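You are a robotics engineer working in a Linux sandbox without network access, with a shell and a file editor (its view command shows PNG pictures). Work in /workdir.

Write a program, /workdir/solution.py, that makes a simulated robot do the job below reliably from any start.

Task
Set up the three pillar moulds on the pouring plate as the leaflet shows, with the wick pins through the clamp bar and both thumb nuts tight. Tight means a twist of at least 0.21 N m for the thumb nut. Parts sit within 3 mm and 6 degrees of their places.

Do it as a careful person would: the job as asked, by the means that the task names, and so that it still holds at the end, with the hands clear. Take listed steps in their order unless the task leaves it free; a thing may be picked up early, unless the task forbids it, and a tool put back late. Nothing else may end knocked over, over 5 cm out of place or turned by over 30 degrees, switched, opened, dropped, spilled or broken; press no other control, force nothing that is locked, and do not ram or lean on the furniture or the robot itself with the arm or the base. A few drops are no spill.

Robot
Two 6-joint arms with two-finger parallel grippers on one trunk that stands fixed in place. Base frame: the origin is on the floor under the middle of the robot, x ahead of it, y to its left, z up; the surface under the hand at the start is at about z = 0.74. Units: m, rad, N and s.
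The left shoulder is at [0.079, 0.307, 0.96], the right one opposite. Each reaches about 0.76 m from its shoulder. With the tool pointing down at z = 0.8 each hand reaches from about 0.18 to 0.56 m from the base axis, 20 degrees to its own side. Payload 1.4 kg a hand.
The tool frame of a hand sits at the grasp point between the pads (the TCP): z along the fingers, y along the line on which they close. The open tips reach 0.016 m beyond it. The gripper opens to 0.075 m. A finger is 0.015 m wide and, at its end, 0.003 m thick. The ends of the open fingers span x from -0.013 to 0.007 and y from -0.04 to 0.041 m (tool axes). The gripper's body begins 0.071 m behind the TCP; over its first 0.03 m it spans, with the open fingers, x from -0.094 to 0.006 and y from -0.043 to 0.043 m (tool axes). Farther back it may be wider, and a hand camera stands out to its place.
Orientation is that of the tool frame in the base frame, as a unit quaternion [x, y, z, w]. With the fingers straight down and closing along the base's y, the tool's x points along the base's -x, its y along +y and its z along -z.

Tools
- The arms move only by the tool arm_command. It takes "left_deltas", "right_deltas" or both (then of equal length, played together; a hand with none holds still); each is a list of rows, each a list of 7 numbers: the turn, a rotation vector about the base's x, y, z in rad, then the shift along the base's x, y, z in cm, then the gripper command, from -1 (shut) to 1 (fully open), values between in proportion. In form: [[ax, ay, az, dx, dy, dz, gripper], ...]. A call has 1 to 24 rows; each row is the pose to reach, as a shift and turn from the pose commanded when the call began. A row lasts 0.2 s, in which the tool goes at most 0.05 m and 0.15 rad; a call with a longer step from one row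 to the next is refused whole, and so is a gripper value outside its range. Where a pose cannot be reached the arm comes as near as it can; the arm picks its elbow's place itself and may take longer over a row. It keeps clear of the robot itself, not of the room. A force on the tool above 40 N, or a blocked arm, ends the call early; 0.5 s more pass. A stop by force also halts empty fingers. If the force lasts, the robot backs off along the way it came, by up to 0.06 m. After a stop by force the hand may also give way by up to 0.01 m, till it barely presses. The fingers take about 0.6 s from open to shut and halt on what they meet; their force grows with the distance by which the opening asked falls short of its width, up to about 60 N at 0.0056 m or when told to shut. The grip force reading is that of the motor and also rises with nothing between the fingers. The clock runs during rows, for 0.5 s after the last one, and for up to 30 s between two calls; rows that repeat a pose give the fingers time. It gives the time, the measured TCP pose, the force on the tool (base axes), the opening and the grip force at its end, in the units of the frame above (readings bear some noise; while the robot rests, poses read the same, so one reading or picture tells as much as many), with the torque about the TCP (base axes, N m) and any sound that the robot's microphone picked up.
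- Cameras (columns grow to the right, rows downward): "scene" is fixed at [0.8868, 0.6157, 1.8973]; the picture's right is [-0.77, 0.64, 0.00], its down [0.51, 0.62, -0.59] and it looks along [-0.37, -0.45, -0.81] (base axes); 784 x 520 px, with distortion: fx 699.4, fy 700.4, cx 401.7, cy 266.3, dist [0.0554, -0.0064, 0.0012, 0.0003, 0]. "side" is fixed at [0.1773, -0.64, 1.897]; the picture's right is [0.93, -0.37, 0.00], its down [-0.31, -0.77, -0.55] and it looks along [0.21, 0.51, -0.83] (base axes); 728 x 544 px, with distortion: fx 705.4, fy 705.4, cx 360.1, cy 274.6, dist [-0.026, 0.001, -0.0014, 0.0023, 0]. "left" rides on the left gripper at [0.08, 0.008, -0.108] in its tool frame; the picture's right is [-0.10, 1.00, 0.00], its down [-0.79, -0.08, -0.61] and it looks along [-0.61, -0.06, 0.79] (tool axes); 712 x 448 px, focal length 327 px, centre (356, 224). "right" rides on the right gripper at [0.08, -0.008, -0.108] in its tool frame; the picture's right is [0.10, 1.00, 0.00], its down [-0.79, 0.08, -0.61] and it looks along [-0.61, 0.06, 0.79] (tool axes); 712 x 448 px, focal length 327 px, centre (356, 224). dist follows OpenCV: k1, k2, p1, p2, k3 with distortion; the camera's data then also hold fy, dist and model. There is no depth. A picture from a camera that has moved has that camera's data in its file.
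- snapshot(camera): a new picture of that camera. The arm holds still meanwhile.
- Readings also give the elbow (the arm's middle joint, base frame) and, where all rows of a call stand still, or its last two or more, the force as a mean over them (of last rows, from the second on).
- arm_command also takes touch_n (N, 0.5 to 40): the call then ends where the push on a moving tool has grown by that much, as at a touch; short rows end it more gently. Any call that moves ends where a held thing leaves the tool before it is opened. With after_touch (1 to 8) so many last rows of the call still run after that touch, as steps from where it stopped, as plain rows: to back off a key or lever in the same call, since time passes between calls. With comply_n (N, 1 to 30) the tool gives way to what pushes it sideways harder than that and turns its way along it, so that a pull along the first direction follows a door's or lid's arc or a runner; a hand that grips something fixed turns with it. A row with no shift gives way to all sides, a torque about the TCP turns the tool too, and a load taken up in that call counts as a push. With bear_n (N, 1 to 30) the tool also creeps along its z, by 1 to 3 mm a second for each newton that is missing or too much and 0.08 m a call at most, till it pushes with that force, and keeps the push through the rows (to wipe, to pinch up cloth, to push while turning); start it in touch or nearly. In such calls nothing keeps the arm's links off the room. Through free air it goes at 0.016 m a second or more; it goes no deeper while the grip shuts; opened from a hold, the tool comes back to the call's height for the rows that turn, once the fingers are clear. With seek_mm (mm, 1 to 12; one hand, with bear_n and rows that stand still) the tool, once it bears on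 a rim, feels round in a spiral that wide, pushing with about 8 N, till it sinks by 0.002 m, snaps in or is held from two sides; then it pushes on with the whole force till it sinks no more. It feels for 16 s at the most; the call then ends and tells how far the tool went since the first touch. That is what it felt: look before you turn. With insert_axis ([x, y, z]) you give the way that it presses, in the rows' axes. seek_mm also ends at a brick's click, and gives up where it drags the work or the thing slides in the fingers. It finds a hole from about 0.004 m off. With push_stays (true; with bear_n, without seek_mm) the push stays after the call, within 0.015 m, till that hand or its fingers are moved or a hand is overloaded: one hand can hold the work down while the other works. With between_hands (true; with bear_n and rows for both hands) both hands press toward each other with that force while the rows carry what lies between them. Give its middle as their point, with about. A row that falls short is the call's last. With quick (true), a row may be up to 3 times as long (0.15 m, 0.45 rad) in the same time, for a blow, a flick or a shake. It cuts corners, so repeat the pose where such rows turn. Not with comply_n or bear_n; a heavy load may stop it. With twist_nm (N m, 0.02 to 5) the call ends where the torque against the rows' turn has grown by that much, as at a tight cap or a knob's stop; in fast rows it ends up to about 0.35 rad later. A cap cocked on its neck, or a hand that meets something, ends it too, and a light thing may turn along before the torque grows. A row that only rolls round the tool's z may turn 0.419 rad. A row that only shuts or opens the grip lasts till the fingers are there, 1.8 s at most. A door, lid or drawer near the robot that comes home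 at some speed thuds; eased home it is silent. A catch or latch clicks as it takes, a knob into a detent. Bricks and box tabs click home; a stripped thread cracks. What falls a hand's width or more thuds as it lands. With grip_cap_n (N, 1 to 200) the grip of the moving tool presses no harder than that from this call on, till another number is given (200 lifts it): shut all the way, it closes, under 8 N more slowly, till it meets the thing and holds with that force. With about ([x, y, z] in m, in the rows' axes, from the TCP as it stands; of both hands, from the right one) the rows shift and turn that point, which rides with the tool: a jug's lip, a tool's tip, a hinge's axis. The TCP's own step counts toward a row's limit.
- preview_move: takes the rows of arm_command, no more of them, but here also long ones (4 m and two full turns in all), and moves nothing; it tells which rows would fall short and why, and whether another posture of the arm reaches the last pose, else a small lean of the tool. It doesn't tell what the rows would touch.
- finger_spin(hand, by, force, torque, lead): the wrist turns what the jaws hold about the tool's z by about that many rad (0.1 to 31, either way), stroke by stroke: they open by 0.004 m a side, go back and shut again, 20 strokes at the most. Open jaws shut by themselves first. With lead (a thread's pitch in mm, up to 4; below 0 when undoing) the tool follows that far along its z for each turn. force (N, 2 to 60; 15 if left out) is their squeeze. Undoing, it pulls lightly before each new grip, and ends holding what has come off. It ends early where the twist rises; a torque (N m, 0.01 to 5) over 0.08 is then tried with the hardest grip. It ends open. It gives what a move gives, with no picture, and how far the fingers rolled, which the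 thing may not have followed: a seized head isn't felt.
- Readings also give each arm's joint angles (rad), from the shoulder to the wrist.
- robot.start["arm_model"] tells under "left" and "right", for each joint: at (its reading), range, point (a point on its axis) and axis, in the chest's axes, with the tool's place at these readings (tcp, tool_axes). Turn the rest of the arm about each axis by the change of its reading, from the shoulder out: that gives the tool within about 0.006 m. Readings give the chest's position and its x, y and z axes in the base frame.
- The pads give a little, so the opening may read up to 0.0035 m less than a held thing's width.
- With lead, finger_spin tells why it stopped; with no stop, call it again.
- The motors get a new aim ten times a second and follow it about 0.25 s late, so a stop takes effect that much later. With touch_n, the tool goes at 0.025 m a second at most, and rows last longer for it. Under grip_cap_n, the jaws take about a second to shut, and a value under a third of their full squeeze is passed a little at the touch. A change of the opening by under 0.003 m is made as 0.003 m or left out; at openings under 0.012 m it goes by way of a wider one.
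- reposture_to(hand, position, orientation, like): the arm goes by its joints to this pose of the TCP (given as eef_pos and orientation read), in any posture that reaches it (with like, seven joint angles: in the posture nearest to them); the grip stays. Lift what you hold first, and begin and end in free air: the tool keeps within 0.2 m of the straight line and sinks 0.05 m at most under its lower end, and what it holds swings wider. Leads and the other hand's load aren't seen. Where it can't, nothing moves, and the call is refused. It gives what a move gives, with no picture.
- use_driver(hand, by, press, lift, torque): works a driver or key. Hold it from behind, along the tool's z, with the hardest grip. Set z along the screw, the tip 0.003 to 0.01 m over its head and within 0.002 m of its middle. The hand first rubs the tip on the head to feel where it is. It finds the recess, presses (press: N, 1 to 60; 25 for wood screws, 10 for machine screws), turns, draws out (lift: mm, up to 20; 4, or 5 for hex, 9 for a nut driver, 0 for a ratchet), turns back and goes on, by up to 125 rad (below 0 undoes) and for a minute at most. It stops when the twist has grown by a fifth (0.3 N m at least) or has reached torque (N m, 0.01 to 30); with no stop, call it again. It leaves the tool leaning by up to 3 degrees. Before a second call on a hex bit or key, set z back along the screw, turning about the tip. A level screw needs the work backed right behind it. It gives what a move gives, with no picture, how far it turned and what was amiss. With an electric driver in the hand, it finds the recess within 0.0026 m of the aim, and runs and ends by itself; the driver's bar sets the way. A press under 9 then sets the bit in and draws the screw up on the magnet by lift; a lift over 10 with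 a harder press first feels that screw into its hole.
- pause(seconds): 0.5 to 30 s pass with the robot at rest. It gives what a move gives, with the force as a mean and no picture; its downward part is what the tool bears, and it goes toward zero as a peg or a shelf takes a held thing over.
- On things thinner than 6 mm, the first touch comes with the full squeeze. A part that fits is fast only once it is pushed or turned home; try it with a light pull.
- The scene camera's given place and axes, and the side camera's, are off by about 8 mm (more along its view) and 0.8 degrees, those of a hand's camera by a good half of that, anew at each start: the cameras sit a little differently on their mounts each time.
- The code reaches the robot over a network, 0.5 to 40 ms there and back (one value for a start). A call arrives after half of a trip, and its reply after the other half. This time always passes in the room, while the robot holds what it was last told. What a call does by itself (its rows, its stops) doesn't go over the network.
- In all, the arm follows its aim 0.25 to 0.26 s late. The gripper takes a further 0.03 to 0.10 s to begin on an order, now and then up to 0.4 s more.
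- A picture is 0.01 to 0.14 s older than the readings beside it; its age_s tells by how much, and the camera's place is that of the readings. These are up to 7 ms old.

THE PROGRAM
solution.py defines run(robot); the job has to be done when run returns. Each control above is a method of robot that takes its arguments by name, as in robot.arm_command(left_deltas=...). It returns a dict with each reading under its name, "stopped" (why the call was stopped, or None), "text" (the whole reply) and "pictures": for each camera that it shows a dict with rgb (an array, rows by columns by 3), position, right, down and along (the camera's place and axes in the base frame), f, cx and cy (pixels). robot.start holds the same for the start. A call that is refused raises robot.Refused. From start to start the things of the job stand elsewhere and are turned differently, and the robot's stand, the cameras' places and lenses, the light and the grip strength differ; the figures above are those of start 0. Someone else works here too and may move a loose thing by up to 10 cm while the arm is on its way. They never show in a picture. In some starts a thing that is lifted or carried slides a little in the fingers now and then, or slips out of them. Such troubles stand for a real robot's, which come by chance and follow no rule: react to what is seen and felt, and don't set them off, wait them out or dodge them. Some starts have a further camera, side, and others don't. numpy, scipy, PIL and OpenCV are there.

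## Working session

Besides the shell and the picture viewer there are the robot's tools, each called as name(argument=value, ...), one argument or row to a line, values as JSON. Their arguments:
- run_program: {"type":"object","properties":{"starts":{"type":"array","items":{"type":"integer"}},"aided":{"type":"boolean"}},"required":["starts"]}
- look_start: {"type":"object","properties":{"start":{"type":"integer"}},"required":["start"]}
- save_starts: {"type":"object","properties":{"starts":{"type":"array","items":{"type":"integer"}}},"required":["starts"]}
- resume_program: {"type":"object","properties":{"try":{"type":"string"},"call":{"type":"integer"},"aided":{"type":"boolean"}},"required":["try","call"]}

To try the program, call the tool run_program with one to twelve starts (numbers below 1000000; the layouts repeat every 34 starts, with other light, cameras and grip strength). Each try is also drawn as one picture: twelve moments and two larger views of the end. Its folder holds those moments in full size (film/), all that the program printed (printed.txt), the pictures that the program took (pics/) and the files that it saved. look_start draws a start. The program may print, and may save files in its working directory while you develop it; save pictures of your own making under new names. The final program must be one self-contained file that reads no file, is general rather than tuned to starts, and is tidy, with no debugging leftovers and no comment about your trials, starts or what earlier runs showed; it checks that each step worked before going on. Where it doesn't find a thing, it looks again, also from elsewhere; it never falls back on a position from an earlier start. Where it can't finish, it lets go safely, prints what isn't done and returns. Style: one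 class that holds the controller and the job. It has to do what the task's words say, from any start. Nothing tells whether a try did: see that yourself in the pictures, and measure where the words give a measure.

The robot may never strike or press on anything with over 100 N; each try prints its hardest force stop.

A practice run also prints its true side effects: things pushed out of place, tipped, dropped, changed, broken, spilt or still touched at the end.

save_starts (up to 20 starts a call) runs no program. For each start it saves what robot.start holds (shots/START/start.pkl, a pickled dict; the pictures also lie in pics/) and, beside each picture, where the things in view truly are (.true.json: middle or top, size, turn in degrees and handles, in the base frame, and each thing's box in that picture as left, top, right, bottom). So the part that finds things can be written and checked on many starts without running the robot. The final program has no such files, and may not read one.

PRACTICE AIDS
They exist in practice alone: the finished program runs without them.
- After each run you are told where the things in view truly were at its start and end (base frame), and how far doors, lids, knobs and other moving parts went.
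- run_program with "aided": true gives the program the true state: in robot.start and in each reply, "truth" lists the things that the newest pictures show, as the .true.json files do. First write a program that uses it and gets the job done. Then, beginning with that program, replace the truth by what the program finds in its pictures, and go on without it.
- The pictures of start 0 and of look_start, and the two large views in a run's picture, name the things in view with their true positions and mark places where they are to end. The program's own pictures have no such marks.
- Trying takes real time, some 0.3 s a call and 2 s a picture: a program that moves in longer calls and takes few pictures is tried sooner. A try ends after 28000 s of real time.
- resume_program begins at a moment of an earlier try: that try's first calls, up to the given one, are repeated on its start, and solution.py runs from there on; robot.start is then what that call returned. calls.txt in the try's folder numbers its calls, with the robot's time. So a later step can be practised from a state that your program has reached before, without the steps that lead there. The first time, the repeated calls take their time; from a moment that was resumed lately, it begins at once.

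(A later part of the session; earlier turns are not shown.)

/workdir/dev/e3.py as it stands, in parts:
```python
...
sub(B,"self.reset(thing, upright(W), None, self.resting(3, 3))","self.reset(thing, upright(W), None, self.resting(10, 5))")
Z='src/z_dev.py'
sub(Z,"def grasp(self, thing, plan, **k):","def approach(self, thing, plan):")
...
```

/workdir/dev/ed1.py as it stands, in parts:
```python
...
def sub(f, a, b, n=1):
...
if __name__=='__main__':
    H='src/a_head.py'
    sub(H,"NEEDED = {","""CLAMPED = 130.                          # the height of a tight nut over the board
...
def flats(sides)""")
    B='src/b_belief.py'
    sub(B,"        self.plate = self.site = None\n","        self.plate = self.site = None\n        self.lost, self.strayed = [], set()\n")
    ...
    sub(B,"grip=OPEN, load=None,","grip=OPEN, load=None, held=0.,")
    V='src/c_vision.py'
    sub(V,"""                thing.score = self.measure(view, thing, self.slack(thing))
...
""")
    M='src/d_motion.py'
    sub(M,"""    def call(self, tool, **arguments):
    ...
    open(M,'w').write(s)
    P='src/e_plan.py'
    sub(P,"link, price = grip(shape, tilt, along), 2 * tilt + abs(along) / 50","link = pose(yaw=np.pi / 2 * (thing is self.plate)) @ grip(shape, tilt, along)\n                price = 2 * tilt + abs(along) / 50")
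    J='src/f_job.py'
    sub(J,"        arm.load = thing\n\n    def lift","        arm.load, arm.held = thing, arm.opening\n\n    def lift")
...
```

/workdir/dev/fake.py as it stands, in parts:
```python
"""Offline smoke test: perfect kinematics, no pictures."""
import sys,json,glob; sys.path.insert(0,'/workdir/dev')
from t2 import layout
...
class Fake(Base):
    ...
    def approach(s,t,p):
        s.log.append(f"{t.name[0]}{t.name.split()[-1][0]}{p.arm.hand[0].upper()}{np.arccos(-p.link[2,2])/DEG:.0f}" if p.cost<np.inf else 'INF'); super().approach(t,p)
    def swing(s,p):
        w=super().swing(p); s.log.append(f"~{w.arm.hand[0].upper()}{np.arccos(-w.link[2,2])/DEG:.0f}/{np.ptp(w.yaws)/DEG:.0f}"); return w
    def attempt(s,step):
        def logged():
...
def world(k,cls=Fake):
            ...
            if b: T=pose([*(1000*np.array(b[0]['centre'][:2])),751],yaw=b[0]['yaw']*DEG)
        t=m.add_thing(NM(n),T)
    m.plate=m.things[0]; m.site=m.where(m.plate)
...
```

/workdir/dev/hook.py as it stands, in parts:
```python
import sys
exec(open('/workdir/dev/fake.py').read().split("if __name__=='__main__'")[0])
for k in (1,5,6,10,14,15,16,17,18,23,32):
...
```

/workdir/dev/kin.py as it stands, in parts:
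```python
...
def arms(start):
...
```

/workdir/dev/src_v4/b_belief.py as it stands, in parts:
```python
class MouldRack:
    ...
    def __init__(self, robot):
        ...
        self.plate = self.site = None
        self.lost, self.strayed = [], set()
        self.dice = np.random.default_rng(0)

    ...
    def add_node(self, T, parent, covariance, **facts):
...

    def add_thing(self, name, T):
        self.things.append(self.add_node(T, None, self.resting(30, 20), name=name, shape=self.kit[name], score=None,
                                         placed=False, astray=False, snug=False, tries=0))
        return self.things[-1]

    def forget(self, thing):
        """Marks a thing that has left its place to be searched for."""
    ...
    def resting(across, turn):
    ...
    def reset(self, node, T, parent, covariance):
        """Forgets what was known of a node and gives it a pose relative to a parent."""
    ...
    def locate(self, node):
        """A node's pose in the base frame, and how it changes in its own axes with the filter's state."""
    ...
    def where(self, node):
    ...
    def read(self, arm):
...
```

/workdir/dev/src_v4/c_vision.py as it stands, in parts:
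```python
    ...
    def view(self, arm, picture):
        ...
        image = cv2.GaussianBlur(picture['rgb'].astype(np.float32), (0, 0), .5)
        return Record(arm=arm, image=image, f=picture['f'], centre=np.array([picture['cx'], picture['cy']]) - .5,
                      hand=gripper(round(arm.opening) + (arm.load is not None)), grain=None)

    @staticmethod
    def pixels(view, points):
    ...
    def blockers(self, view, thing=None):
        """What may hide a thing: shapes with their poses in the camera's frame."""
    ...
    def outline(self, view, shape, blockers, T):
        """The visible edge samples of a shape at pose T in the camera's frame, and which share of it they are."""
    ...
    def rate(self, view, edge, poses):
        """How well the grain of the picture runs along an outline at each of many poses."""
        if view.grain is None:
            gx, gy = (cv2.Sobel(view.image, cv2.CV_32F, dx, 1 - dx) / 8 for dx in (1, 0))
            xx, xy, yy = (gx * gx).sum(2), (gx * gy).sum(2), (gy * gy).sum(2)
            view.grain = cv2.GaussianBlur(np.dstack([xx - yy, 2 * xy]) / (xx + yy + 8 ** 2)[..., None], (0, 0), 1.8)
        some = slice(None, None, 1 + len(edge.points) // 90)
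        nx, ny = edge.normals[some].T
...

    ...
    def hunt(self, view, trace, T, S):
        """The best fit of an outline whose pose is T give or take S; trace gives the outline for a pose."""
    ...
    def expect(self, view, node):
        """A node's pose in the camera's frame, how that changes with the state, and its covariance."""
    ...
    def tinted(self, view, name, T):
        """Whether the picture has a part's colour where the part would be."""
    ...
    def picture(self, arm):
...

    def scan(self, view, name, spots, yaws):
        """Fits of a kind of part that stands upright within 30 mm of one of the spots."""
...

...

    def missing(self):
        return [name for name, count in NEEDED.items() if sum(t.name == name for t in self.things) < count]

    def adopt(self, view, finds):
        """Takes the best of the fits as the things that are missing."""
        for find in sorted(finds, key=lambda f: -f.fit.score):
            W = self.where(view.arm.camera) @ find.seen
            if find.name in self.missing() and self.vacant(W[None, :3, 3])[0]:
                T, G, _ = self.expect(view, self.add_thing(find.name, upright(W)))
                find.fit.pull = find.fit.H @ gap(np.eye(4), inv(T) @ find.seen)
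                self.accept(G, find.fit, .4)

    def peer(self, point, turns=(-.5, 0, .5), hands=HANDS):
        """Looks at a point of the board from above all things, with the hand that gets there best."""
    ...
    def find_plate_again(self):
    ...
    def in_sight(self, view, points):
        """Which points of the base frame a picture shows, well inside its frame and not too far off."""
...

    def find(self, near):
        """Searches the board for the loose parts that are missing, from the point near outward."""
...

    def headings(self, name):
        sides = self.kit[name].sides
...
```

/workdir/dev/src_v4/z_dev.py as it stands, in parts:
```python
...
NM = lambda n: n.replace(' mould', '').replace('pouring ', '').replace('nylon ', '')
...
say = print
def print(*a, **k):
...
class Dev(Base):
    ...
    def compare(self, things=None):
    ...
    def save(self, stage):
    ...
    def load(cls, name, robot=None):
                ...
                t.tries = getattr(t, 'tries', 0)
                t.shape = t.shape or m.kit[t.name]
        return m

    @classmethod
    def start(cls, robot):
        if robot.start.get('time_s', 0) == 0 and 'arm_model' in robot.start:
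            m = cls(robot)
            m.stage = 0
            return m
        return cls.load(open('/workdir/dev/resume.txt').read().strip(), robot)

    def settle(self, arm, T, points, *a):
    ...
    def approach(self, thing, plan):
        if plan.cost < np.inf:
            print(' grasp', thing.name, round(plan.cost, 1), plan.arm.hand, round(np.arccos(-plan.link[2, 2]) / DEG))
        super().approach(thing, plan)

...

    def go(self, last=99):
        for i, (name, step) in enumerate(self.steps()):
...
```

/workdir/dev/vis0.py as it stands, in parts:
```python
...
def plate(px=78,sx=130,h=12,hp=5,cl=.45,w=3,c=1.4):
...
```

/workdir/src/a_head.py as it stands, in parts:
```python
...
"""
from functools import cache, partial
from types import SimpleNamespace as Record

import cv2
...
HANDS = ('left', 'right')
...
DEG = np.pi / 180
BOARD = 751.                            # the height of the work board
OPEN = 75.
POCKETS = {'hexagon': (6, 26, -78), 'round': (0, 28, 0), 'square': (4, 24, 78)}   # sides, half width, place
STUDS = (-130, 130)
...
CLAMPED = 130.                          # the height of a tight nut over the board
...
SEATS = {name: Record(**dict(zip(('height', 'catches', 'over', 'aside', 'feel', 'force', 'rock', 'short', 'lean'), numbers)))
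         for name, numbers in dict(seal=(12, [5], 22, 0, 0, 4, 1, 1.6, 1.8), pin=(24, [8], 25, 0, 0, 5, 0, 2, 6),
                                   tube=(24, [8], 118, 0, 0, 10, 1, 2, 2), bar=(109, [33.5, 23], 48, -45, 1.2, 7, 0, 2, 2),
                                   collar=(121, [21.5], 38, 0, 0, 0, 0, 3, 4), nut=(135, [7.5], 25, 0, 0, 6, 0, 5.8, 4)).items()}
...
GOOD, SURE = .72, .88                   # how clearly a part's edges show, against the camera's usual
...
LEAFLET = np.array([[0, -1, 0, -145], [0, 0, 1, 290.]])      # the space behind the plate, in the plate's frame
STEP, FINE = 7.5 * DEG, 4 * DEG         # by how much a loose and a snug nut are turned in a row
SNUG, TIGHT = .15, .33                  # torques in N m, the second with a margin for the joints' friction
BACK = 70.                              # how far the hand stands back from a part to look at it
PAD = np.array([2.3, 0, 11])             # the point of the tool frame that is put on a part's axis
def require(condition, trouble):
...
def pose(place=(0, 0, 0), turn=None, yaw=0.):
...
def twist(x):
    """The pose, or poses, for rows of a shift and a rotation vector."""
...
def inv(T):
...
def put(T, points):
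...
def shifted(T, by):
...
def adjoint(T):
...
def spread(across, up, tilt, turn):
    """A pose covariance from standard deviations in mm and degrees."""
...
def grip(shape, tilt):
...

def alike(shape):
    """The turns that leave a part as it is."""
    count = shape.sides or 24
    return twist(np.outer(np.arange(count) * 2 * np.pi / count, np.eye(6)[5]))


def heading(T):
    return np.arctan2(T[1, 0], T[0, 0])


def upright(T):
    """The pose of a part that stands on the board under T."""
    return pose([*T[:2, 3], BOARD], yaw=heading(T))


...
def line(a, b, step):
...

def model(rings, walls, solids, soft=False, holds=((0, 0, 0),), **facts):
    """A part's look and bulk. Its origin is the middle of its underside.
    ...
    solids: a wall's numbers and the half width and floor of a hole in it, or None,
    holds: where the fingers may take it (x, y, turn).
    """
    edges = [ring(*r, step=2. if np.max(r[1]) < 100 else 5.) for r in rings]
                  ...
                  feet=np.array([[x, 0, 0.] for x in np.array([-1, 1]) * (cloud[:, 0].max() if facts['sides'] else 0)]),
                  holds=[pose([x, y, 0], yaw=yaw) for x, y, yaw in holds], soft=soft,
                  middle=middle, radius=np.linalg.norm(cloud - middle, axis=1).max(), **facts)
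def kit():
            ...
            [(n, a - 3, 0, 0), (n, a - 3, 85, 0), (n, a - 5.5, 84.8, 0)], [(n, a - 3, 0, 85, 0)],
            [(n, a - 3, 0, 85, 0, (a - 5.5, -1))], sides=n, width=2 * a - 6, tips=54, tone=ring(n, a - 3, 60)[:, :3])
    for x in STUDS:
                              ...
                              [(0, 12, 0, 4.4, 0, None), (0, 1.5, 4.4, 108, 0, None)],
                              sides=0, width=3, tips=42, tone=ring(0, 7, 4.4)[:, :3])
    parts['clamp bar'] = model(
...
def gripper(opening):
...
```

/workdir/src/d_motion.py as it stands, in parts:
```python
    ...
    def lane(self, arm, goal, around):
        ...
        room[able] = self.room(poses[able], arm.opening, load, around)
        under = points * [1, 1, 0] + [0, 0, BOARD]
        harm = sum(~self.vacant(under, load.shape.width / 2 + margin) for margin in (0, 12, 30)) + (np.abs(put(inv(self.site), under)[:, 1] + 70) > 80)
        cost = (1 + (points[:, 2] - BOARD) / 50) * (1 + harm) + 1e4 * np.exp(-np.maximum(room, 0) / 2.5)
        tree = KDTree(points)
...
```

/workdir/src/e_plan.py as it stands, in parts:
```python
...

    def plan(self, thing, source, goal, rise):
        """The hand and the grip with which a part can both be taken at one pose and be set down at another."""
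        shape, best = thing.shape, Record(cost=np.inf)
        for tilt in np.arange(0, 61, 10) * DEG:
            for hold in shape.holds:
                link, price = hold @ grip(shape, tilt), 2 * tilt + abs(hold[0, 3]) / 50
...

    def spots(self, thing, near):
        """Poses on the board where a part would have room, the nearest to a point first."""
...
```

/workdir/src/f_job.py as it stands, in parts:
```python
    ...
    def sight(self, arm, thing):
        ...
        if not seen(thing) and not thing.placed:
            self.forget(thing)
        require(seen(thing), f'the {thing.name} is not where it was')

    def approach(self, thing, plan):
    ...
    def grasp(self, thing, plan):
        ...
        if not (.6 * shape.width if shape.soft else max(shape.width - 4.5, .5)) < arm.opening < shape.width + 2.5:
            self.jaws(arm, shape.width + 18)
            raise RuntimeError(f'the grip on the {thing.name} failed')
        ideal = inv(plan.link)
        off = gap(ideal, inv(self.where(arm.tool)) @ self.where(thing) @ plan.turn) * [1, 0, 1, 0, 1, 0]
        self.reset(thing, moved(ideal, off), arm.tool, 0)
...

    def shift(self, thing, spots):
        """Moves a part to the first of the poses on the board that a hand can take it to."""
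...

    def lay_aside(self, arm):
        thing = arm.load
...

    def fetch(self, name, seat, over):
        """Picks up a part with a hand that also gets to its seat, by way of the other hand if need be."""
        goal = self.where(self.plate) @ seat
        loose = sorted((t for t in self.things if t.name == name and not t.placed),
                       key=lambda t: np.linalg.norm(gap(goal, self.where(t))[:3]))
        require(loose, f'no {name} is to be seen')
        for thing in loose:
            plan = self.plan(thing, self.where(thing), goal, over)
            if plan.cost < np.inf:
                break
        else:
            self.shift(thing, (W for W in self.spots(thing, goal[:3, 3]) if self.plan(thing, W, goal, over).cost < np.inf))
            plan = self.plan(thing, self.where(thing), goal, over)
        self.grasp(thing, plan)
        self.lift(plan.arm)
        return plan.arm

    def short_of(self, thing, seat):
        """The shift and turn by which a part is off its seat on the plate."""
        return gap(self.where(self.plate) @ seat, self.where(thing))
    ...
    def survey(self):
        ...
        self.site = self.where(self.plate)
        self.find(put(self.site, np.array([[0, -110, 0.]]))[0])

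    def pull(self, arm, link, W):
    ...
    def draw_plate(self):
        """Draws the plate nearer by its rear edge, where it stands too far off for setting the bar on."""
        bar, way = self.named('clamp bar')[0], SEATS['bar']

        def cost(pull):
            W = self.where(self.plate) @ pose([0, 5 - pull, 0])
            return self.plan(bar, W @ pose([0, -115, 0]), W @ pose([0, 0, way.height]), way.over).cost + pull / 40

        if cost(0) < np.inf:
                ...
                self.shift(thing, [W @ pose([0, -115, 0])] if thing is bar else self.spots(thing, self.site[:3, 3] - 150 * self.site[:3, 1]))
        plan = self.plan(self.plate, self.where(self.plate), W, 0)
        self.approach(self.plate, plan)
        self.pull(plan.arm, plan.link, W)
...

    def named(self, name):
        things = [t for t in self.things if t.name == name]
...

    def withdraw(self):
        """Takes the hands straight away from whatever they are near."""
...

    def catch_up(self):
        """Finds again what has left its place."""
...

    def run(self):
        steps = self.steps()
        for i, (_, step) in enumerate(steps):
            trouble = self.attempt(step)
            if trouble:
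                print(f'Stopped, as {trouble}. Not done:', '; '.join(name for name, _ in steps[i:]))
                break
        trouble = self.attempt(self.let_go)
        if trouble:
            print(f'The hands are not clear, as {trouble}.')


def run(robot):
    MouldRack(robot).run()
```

View /workdir/v/m.png

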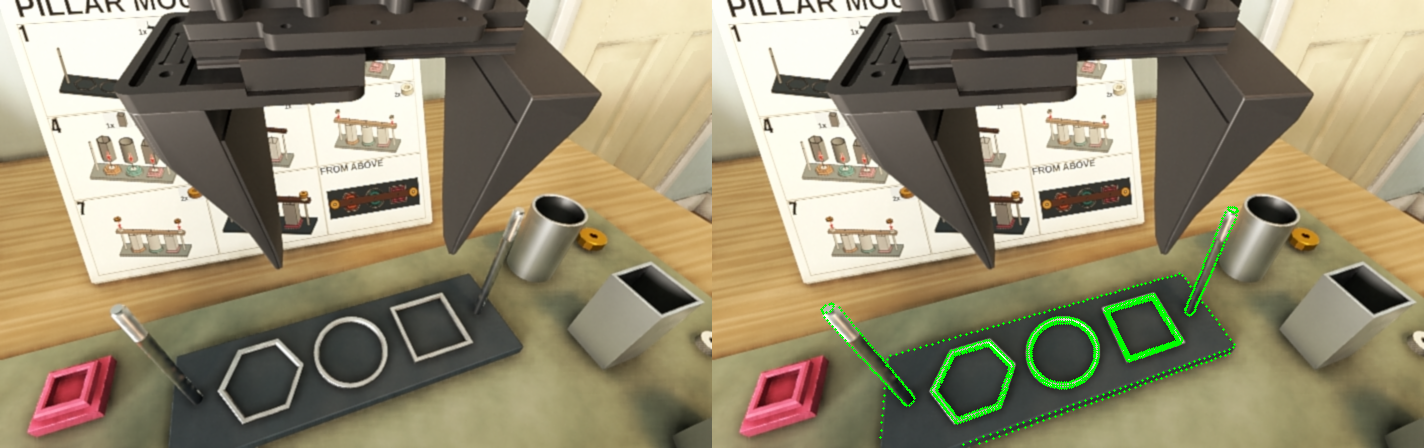

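```bash
cd /workdir; cat > dev/e8.py <<'EOF'
import sys; sys.path.insert(0,'/workdir/dev')
from ed1 import sub
H='src/a_head.py'; B='src/b_belief.py'; V='src/c_vision.py'; M='src/d_motion.py'; J='src/f_job.py'; P='src/e_plan.py'
def cut(f,a,b,new):
    s=open(f).read(); i=s.index(a); j=s.index(b,i) if b else len(s); open(f,'w').write(s[:i]+new+s[j:])
sub(H,"BACK = 70.","TILTS = np.arange(0, 61, 10) * DEG      # of the fingers against a part's axis\nBACK = 70.")
cut(H,"def alike(","def heading(",'''def alike(shape):
    """The moves that leave a part as it is."""
    count = shape.sides or 24
    turns = twist(np.outer(np.arange(count) * 2 * np.pi / count, np.eye(6)[5]))
    return np.vstack([turns, turns @ twist([*2 * shape.middle, np.pi, 0, 0])]) if shape.flips else turns


def lying(shape, yaw, lean, roll):
    """The pose of a part that leans toward the heading yaw, with its middle over the origin and its lowest point level with it."""
    T = pose(turn=Rotation.from_euler('ZYZ', [yaw, lean, roll]).as_matrix()) @ pose(-shape.middle)
    return shifted(T, [0, 0, -put(T, shape.cloud)[:, 2].min()])


''')
sub(H,"def model(rings, walls, solids, soft=False, holds=((0, 0, 0),), **facts):","def model(rings, walls, solids, soft=False, flips=False, holds=((0, 0, 0),), leans=(0, 16, 32), **facts):")
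sub(H,"    holds: where the fingers may take it (x, y, turn).\n","    flips: whether both its ends are alike, holds: where the fingers may take it (x, y, turn),\n    leans: by how many degrees it may lean after a fall.\n")
sub(H,"for x, y, yaw in holds], soft=soft,","for x, y, yaw in holds], soft=soft, flips=flips, leans=np.array(leans) * DEG,")
sub(H,"sides=n, width=2 * a - 6, tips=54, tone=ring(n, a - 3, 60)[:, :3])","sides=n, width=2 * a - 6, tips=54, flips=True, leans=(90, 76, 58, 40, 20),\n            tone=ring(n, a - 3, 60)[:, :3])")
sub(H,"sides=0, width=3, tips=42, ","sides=0, width=3, tips=42, leans=(96, 84, 66, 44, 20), ")
sub(B,"        self.lost, self.strayed = [], set()\n","        self.lost, self.strayed, self.done, self.shaken = [], set(), set(), False\n")
sub(B,"""    def add_thing(self, name, T):
        self.things.append(self.add_node(T, None, self.resting(30, 20), name=name,""","""    def add_thing(self, name, T, covariance):
        self.things.append(self.add_node(T, None, covariance, name=name,""")
sub(M,"""                self.forget(thing)
                raise RuntimeError(f'the {thing.name} slipped""","""                self.forget(thing)
                self.shaken = True
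                raise RuntimeError(f'the {thing.name} slipped""")
sub(M,"""        under = points * [1, 1, 0] + [0, 0, BOARD]
        harm = sum(~self.vacant(under, load.shape.width / 2 + margin) for margin in (0, 12, 30)) + (np.abs(put(inv(self.site), under)[:, 1] + 70) > 80)
        cost = (1 + (points[:, 2] - BOARD) / 50) * (1 + harm) +""","""        harm = sum(~self.vacant(points, load.shape.width / 2 + margin) for margin in (0, 12, 30))
        harm += np.abs(put(inv(self.site), points)[:, 1] + 70) > 80
        cost = (1 + ((points[:, 2] - BOARD) / 50) ** 2) * (1 + harm) +""")
sub(M,"+ 1e4 * np.exp(-np.maximum(room, 0) / 2.5)","+ 2e4 * np.exp(-np.maximum(room, 0) / 2.5)")
cut(V,"    def scan(self","    def missing(self",'''    def leads(self, view, name, spots, rests, anywhere):
        """The most promising poses of a kind of part within 30 mm of the spots, in any of some poses of rest."""
        shape, hands, back = self.kit[name], self.blockers(view)[-2:], inv(self.where(view.arm.camera))
        grid, leads = np.mgrid[-30:31:3, -30:31:3, :1].reshape(3, -1).T, []
        for spot in spots:
            shifts = twist(np.c_[grid, 0 * grid][anywhere | self.vacant(spot + grid)])
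            for rest in rests if len(shifts) else ():
                W = shifted(rest, spot)
                edge = self.outline(view, shape, hands, back @ W)
                if edge.share > .3 and edge.weights.sum() > 12:
                    rates = self.rate(view, edge, back @ shifts @ W)
                    leads.append((rates.max(), shifts[rates.argmax()] @ W))
        best, count = [], 24 if anywhere else 8
        for _, W in sorted(leads, key=lambda lead: -lead[0])[:5 * count]:
            if sum(np.linalg.norm((W - other)[:3, 3]) < 15 for other in best) < count / 4 and self.tinted(view, name, back @ W):
                best.append(W)
        return best[:count]

    def scan(self, view, name, spots, yaws):
        """Fits of a kind of part that stands on the board near one of the spots."""
        camera, J = self.locate(view.arm.camera)
        trace, finds = partial(self.outline, view, self.kit[name], self.blockers(view)), []
        for W in self.leads(view, name, spots, [pose(yaw=yaw) for yaw in yaws], False):
            T = inv(camera) @ W
            G = adjoint(inv(T)) @ J
            S = self.resting(2.5, np.ptp(yaws[:2]) / DEG / 2) + G @ self.P @ G.T * np.outer(*2 * [[0, 0, 1, 1, 1, 0]])
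            fit = self.hunt(view, trace, T, S)
            if fit.score > min(.51, .82 * view.arm.clarity) and fit.share > .5 and fit.size > 12:
                finds.append(Record(name=name, fit=fit, seen=T @ twist(fit.x), W=W @ twist(fit.x)))
        return finds

    def scan_fallen(self, view, name, spots):
        """Fits of a kind of part that has fallen over or onto something, made of edges that no known thing explains."""
        shape, back, known = self.kit[name], inv(self.where(view.arm.camera)), np.zeros(view.image.shape[:2])
        for thing in self.things:
            T = back @ self.where(thing)
            for uv in self.pixels(view, put(T, self.outline(view, thing.shape, self.blockers(view, thing), T).points)):
                cv2.circle(known, uv.round().astype(int).tolist(), 2, 1, -1)
        view = Record(**{**vars(view), 'grain': view.grain * (1 - .7 * known[..., None]).astype(np.float32)})
        rests = [lying(shape, yaw, lean, np.pi / 2 if lean > 1 else self.dice.uniform(0, 2 * np.pi))
                 for lean in shape.leans for yaw in np.arange(0, 360, 10) * DEG]
        trace, finds, A = partial(self.outline, view, shape, self.blockers(view)), [], adjoint(pose(shape.middle))
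        for W in self.leads(view, name, spots, rests, True):
            T = back @ W
            ray = np.r_[inv(T)[:3, 3] - shape.middle, 0, 0, 0] / 20
            fit = self.hunt(view, trace, T, A @ spread(2.5, 2.5, 6, 10 * bool(shape.sides)) @ A.T + np.outer(ray, ray))
            T = T @ twist(fit.x)
            if fit.score > .8 * view.arm.clarity and fit.share > .5 and fit.size > 12:
                u, v = self.pixels(view, put(T, trace(T).points)).round().astype(int).T
                if known[v, u].mean() < .45 and put(W @ twist(fit.x), shape.cloud)[:, 2].min() > BOARD - 12:
                    finds.append(Record(name=name, fit=fit, W=W @ twist(fit.x), S=A @ spread(2, 2, 3, 3) @ A.T + np.outer(ray, ray) / 4))
        return finds

    def confirm(self, finds):
        """Takes the best of the fits of fallen parts as a thing, if it also shows clearly from two other sides."""
        for find in sorted(finds, key=lambda f: -f.fit.score)[:1]:
            thing = self.add_thing(find.name, find.W, find.S)
            scores = [thing.score for turns in ((-1, -.6), (.6, 1)) if self.peer(put(find.W, thing.shape.middle)[0], turns) and thing.score]
            if not scores or max(scores) < SURE or min(scores) < GOOD:
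                self.things = [t for t in self.things if t is not thing]

    def vacant(self, points, margin=8, skip=None):
        """Whether points lie clear of the known things' footprints."""
        free = np.ones(len(points), bool)
        for thing in self.things:
            if thing.parent is None and thing is not skip:
                sides = ConvexHull(put(self.where(thing), thing.shape.cloud)[:, :2]).equations
                free &= (points[:, :2] @ sides[:, :2].T + sides[:, 2]).max(1) > margin
        return free

''')
sub(V,"""            W = self.where(view.arm.camera) @ find.seen
            if find.name in self.missing() and self.vacant(W[None, :3, 3])[0]:
                T, G, _ = self.expect(view, self.add_thing(find.name, upright(W)))
""","""            W = self.where(view.arm.camera) @ find.seen
            if find.name in self.missing() and self.vacant(W[None, :3, 3])[0]:
                T, G, _ = self.expect(view, self.add_thing(find.name, upright(W), self.resting(30, 20)))
""")
sub(V,"""        if view.grain is None:
            gx, gy = (cv2.Sobel(view.image, cv2.CV_32F, dx, 1 - dx) / 8 for dx in (1, 0))
            xx, xy, yy = (gx * gx).sum(2), (gx * gy).sum(2), (gy * gy).sum(2)
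            view.grain = cv2.GaussianBlur(np.dstack([xx - yy, 2 * xy]) / (xx + yy + 8 ** 2)[..., None], (0, 0), 1.8)
""","")
sub(V,"""        return Record(arm=arm, image=image, f=picture['f'], centre=np.array([picture['cx'], picture['cy']]) - .5,
                      hand=gripper(round(arm.opening) + (arm.load is not None)), grain=None)
""","""        gx, gy = (cv2.Sobel(image, cv2.CV_32F, dx, 1 - dx) / 8 for dx in (1, 0))
        xx, xy, yy = (gx * gx).sum(2), (gx * gy).sum(2), (gy * gy).sum(2)
        grain = cv2.GaussianBlur(np.dstack([xx - yy, 2 * xy]) / (xx + yy + 8 ** 2)[..., None], (0, 0), 1.8)
        return Record(arm=arm, image=image, grain=grain, f=picture['f'], centre=np.array([picture['cx'], picture['cy']]) - .5,
                      hand=gripper(round(arm.opening) + (arm.load is not None)))
""")
cut(V,"    def find(self, near)","    def headings(",'''    def search(self, view, spots, fallen):
        """Searches a picture near the spots for the missing parts. Every kind gets a trial where any has been found."""
        def standing(spots):
            return [find for name in self.missing() for find in self.scan(view, name, spots, self.headings(name))]

        finds = standing(spots[spots[:, 2] < BOARD + 1])
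        self.adopt(view, finds + standing(np.unique([[*find.W[:2, 3].round(-1), BOARD] for find in finds], axis=0)))
        if fallen:
            self.confirm([find for name in self.missing() for find in self.scan_fallen(view, name, spots)])

    def find(self, near, fallen=True):
        """Searches the board and the bar for the loose parts that are missing, from the point near outward."""
        tiles = put(self.site, np.mgrid[-360:361:60, -210:91:60, :1].reshape(3, -1).T) * [1, 1, 0] + [0, 0, BOARD]
        if 'clamp bar on' in self.done:
            tiles = np.vstack([tiles, put(self.where(self.plate), line([-170, 0, 121], [170, 0, 121], 48)[:, :3])])
        for turns in ((-.5, 0, .5), (-1.3, -1, 1, 1.3)):
            unseen, point = np.ones(len(tiles), bool), np.r_[near[:2], BOARD]
            while self.missing() and unseen.any():
                view = self.peer(point, turns + self.dice.uniform(-.2, .2, 1))
                if view and view.aligned:
                    shown = self.in_sight(view, tiles + [0, 0, 20])
                    self.search(view, tiles[shown], fallen)
                    unseen &= ~shown
                unseen &= np.linalg.norm(tiles - point, axis=1) > 45
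                costs = np.linalg.norm(tiles - point, axis=1) + .5 * np.linalg.norm(tiles - near, axis=1)
                first = tiles[np.where(unseen, costs, np.inf).argmin()]
                point = tiles[unseen & (np.linalg.norm(tiles - first, axis=1) < 130)].mean(0) if unseen.any() else point
                unseen &= (tiles != first).any(1) | (np.linalg.norm(first - point) < 45)
            fallen = True

''')
cut(P,"    def plan(self","    def spots(",'''    def grips(self, thing, source, tilts=TILTS):
        """The ways in which a hand can take a part at a pose, the best first."""
        shape, grips = thing.shape, []
        for tilt, hold, arm in product(tilts, shape.holds, self.arms.values()):
            link = hold @ grip(shape, tilt)
            cost, turn = self.stance(arm, thing, source, link, 20, min(shape.width + 18, OPEN))
            if turn is not None:
                grips.append(Record(cost=cost + 2 * abs(tilt) + abs(hold[0, 3]) / 50, arm=arm, link=link, turn=turn))
        return sorted(grips, key=lambda each: each.cost)

    def plan(self, thing, grips, goal, rise):
        """The best of the grips with which a part can also be set down at a pose."""
        best = Record(cost=np.inf)
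        for each in grips:
            if each.cost < best.cost:
                cost = each.cost + self.stance(each.arm, thing, goal, each.link, rise, thing.shape.width + 6)[0]
                best = Record(**{**vars(each), 'cost': cost}) if cost < best.cost else best
        return best

''')
sub(P,"            for tilt in np.arange(0, 61, 10) * DEG:\n","            for tilt in TILTS:\n")
sub(H,"from functools import cache, partial\n","from functools import cache, partial\nfrom itertools import product\n")
sub(J,"""            self.jaws(arm, shape.width + 18)
            raise RuntimeError(f'the grip""","""            self.jaws(arm, shape.width + 18)
            self.back_off(arm)
            self.forget(thing)
            raise RuntimeError(f'the grip""")
cut(J,"    def shift(self","    def lay_aside(",'''    def shift(self, thing, spots, fit=lambda W: True):
        """Stands a part at the first of the poses on the board that a hand can take it to and that is fit for what follows."""
        grips = self.grips(thing, self.where(thing), np.arange(-60, 71, 10) * DEG)
        for W in spots if grips else ():
            plan = self.plan(thing, grips, W, 20)
            if plan.cost < np.inf and fit(W):
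                self.grasp(thing, plan)
                self.lift(plan.arm)
                return self.put_down(plan.arm, W)
        raise RuntimeError(f'the {thing.name} is out of reach')

''')
cut(J,"    def fetch(self","    def short_of(",'''    def fetch(self, name, seat, over):
        """Picks up a part with a hand that also gets to its seat, by way of another place on the board if need be."""
        goal = self.where(self.plate) @ seat

        def plan_for(thing, W):
            return self.plan(thing, self.grips(thing, W), goal, over)

        for thing in self.loose(name):
            plan = plan_for(thing, self.where(thing))
            if plan.cost < np.inf:
                break
        else:
            self.shift(thing, self.spots(thing, goal[:3, 3]), lambda W: plan_for(thing, W).cost < np.inf)
            plan = plan_for(thing, self.where(thing))
        self.grasp(thing, plan)
        self.lift(plan.arm)
        return plan.arm

''')
sub(J,"        self.find(put(self.site, np.array([[0, -110, 0.]]))[0])\n","        self.find(put(self.site, LANE)[0], fallen=False)\n")
sub(H,"STEP, FINE =","LANE = np.array([[0, -110, 0.]])        # a point of the board in front of the plate, in the plate's frame\nSTEP, FINE =")
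sub(J,"        bar, way = self.named('clamp bar')[0], SEATS['bar']\n","        bar, way = self.loose('clamp bar')[0], SEATS['bar']\n")
sub(J,"            return self.plan(bar, W @ pose([0, -115, 0]), W @ pose([0, 0, way.height]), way.over).cost + pull / 40\n",
      "            return self.plan(bar, self.grips(bar, W @ pose([0, -115, 0])), W @ pose([0, 0, way.height]), way.over).cost + pull / 40\n")
sub(J,"        plan = self.plan(self.plate, self.where(self.plate), W, 0)\n","        plan = self.plan(self.plate, self.grips(self.plate, self.where(self.plate)), W, 0)\n")
cut(J,"    def named(self","    def withdraw(",'''    def depth(self, thing):
        """How far back on the board a thing lies. Those in front are taken first, so that the others can be carried low."""
        return -np.inf if thing.parent is not None else (inv(self.site) @ self.where(thing))[1, 3]

    def loose(self, name):
        """The parts of a kind that are not yet in place; where there are none, it searches for them."""
        if name in self.missing() and all(t.placed for t in self.things if t.name == name):
            self.find(put(self.site, LANE)[0])
        things = sorted((t for t in self.things if t.name == name and not t.placed), key=self.depth)
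        require(things, f'no {name} is to be seen')
        return things

    def mount(self, name, x, what):
        """Puts a part in its place, at x along the plate."""
        way = SEATS[name.split()[-1]]
        under = [t for t in self.things if t.placed and t.shape.soft and abs(t.T[0, 3] - x) < 5]
        seat = under[0].T @ pose([0, 0, 12]) if way.height == 24 else pose([x, 0, way.height])
        for arm in self.arms.values():
            if arm.load is not None and arm.load.name != name:
                self.lay_aside(arm)
        arm = next((arm for arm in self.arms.values() if arm.load is not None), None) or self.fetch(name, seat, way.over)
        thing = self.insert(arm, seat, way)
        height = thing.T[2, 3] if name == 'thumb nut' else seat[2, 3]
        self.reset(thing, pose([*seat[:2, 3], height], yaw=heading(thing.T)), self.plate, spread(.2, .05, .05, .5))
        thing.placed = what

    def tighten(self, x, *limits):
        self.screw(min((t for t in self.things if t.name == 'thumb nut'), key=lambda t: abs(t.T[0, 3] - x)), *limits)

    def steps(self):
        """The steps that are left, in the leaflet's order: what each achieves, and the step."""
        def first(name):
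            return min((self.depth(t) for t in self.things if t.name == name), default=0)

        mounts = [(part.format(form), POCKETS[form][2], f'{part.format(form)} at the {form} pocket')
                  for part in ('{} seal', 'wick pin', '{} tube') for form in sorted(POCKETS, key=lambda form: first(part.format(form)))]
        mounts.append(('clamp bar', 0, 'clamp bar on'))
        mounts += [(part, x, f'{part} on the {side} stud') for part in ('collar', 'thumb nut') for side, x in zip(HANDS, STUDS)]
        left, right = STUDS
        steps = [('parts found', self.survey), ('plate within reach', self.draw_plate),
                 *((what, partial(self.mount, name, x, what)) for name, x, what in mounts),
                 ('left nut run down', partial(self.tighten, left, SNUG, CLAMPED + 1.1)),
                 ('right nut run down', partial(self.tighten, right, SNUG)),
                 ('left nut tight', partial(self.tighten, left, TIGHT)),
                 ('right nut tight', partial(self.tighten, right, TIGHT)),
                 ('left nut checked', partial(self.tighten, left, TIGHT))]
        return [(what, step) for what, step in steps if what not in self.done]

    def advance(self):
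        what, step = self.steps()[0]
        step()
        self.done.add(what)

''')
cut(J,"    def catch_up(self","    def attempt(",'''    def check_pins(self):
        """Looks whether a falling part has knocked out one of the wick pins that stand bare, and has it set again."""
        for pin in [t for t in self.things if t.name == 'wick pin' and t.placed]:
            if not any(t.placed and t.shape.flips and abs(t.T[0, 3] - pin.T[0, 3]) < 5 for t in self.things):
                point = self.where(pin)[:3, 3]
                if not any(self.peer(point, turns) and (pin.score or 0) > SURE for turns in ((-.3, 0, .3), (-1, -.6), (.6, 1))):
                    self.done.discard(pin.placed)
                    self.forget(pin)

    def catch_up(self):
        """Finds again what has left its place."""
        if self.plate is not None and self.plate.astray:
            self.find_plate_again()
        while self.lost or self.shaken:
            if self.lost:
                near, self.lost = self.lost[-1], []
                self.find(near)
            else:
                self.check_pins()
                self.shaken = False

''')
cut(J,"    def run(self)","def run(robot)",'''    def run(self):
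        trouble = None
        while self.steps() and not trouble:
            trouble = self.attempt(self.advance)
        if trouble:
            print(f'Stopped, as {trouble}. Not done:', '; '.join(what for what, _ in self.steps()))
        trouble = self.attempt(self.let_go)
        if trouble:
            print(f'The hands are not clear, as {trouble}.')


''')
sub(B,"placed=False, astray","placed=None, astray")
Z='src/z_dev.py'
cut(Z,"    def go(self",None,'''    def advance(self):
        print('STEP', len(self.done), self.steps()[0][0])
        self.stage = len(self.done)
        super().advance()

    def confirm(self, finds):
        print('  fallen', [(f.name, round(float(f.fit.score), 2), put(inv(self.site) @ f.W, self.kit[f.name].middle)[0].round().tolist(), round(np.arccos(f.W[2, 2]) / DEG)) for f in sorted(finds, key=lambda f: -f.fit.score)[:4]], round(time.process_time()))
        n = len(self.things)
        super().confirm(finds)
        if finds:
            print('  confirmed' if len(self.things) > n else '  refuted')
            self.compare(self.things[-1:])

    def go(self, last=99):
        while self.steps() and len(self.done) <= last:
            trouble = self.attempt(self.advance)
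            if trouble:
                print('FAILED', self.steps()[0][0], trouble)
                say('FAILED', self.steps()[0][0], trouble)
                break
            self.save(len(self.done))
        print('let go', self.attempt(self.let_go), self.reply['time_s'])
''')
sub(Z,"""                t.shape = t.shape or m.kit[t.name]
        return m
""","""                t.shape = t.shape or m.kit[t.name]
                t.shape.flips, t.shape.leans = m.kit[t.name].flips, m.kit[t.name].leans
        if not hasattr(m, 'done'):
            m.done, m.shaken = {'parts found', 'plate within reach'}, False
            for t in m.things:
                if t.placed:
                    x = t.T[0, 3]
                    t.placed = 'clamp bar on' if t.name == 'clamp bar' else f"{t.name} on the {HANDS[int(x > 0)]} stud" if abs(x) > 100 else f"{t.name} at the {list(POCKETS)[round(x / 78) + 1]} pocket"
                    m.done.add(t.placed)
        return m
""")
sub(Z,"round(np.arccos(-plan.link[2, 2]) / DEG))\n        super().approach","round(np.arctan2(plan.link[0, 2], -plan.link[2, 2]) / DEG))\n        super().approach")
sub('dev/fake.py',"t=m.add_thing(NM(n),T)","t=m.add_thing(NM(n),T,m.resting(30,20))")
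sub('dev/fake.py',"np.arccos(-p.link[2,2])/DEG:.0f}\" if","np.arctan2(p.link[0,2],-p.link[2,2])/DEG:.0f}\" if")
EOF
python3 dev/e8.py; (timeout 550 python3 dev/fake.py 0 6 & timeout 550 python3 dev/fake.py 3 10; wait) 2>&1 | tail
for d in 047_start12 047_start30 047_start13 047_start19 047_start20 047_start26 047_start3 047_start9 047_start22 047_start29 047_start11; do echo $d $(ls runs/$d | grep lk_ | sed 's/lk_//;s/.pkl//' | sort -n | tail -3); done
```

```text
0 [514.  45.] pull 0 calls 330 t 668.4 cpu 31 rsL20 hsL50 ssL30 wpL10 wpL20 wpL30 htL40 stR30 rtR40 cbL30 ccL40 ccR20 tnR50 tnR20 ~L10/150 ~R30/120 ~L10/150 ~R30/120 ~L10/150
3 [417. 254.] pull 0 calls 316 t 636.8 cpu 31 rsL0 hsL0 ssL0 wpL0 wpL0 wpL10 htL0 stL0 rtL10 cbL0 ccL0 ccL10 tnL10 tnL20 ~L0/150 ~L0/150 ~L0/150 ~L0/150 ~L0/150
10 [557. 148.] pull 64 calls 336 t 680.6 cpu 36 ppL0 rsL0 hsL0 ssL20 wpL0 wpL10 wpL30 htL10 stL30 rtL50 cbL0 ccL20 ccR30 tnL50 tnR30 ~L10/150 ~L30/120 ~L10/150 ~L30/120 ~L10/150
6 [551. 145.] pull 60 calls 346 t 700.2 cpu 38 cbL0 ppL0 rsL0 hsL0 ssL20 wpL0 wpL10 wpL30 htL10 stL30 rtL50 cbL0 ccL30 ccR30 tnL50 tnR30 ~L10/150 ~L30/120 ~L10/150 ~L30/120 ~L10/150
047_start12 46 48 51
047_start30 100 102 105
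047_start13 108 110 113
047_start19 107 109 112
047_start20 339 341 344
047_start26 193 195 198
047_start3 188 190 193
047_start9 266 268 271
047_start22 389 391 394
047_start29 261 263 266
047_start11 261 263 265
```

```bash
cd /workdir; ls; wc -l src/*.py; ls runs | tail -30; cat dev/mk.sh
```

```text
dev
pics
runs
shots
solution.py
src
start0
v
  316 src/a_head.py
  155 src/b_belief.py
  423 src/c_vision.py
  187 src/d_motion.py
   72 src/e_plan.py
  389 src/f_job.py
  212 src/z_dev.py
 1754 total
041_start23
042_start10
042_start14
042_start15
043_start14
043_start15
044_start1
044_start10
044_start12
044_start14
044_start15
044_start18
044_start2
044_start24
044_start28
044_start7
045_start2
046_start10
047_start11
047_start12
047_start13
047_start19
047_start20
047_start22
047_start26
047_start29
047_start3
047_start30
047_start4
047_start9
#!/bin/bash
# usage: mk.sh experiment-file
cd /workdir; cat src/[a-y]_*.py src/z_dev.py $1 > solution.py; python3 -c "import ast;ast.parse(open('/workdir/solution.py').read())"
```

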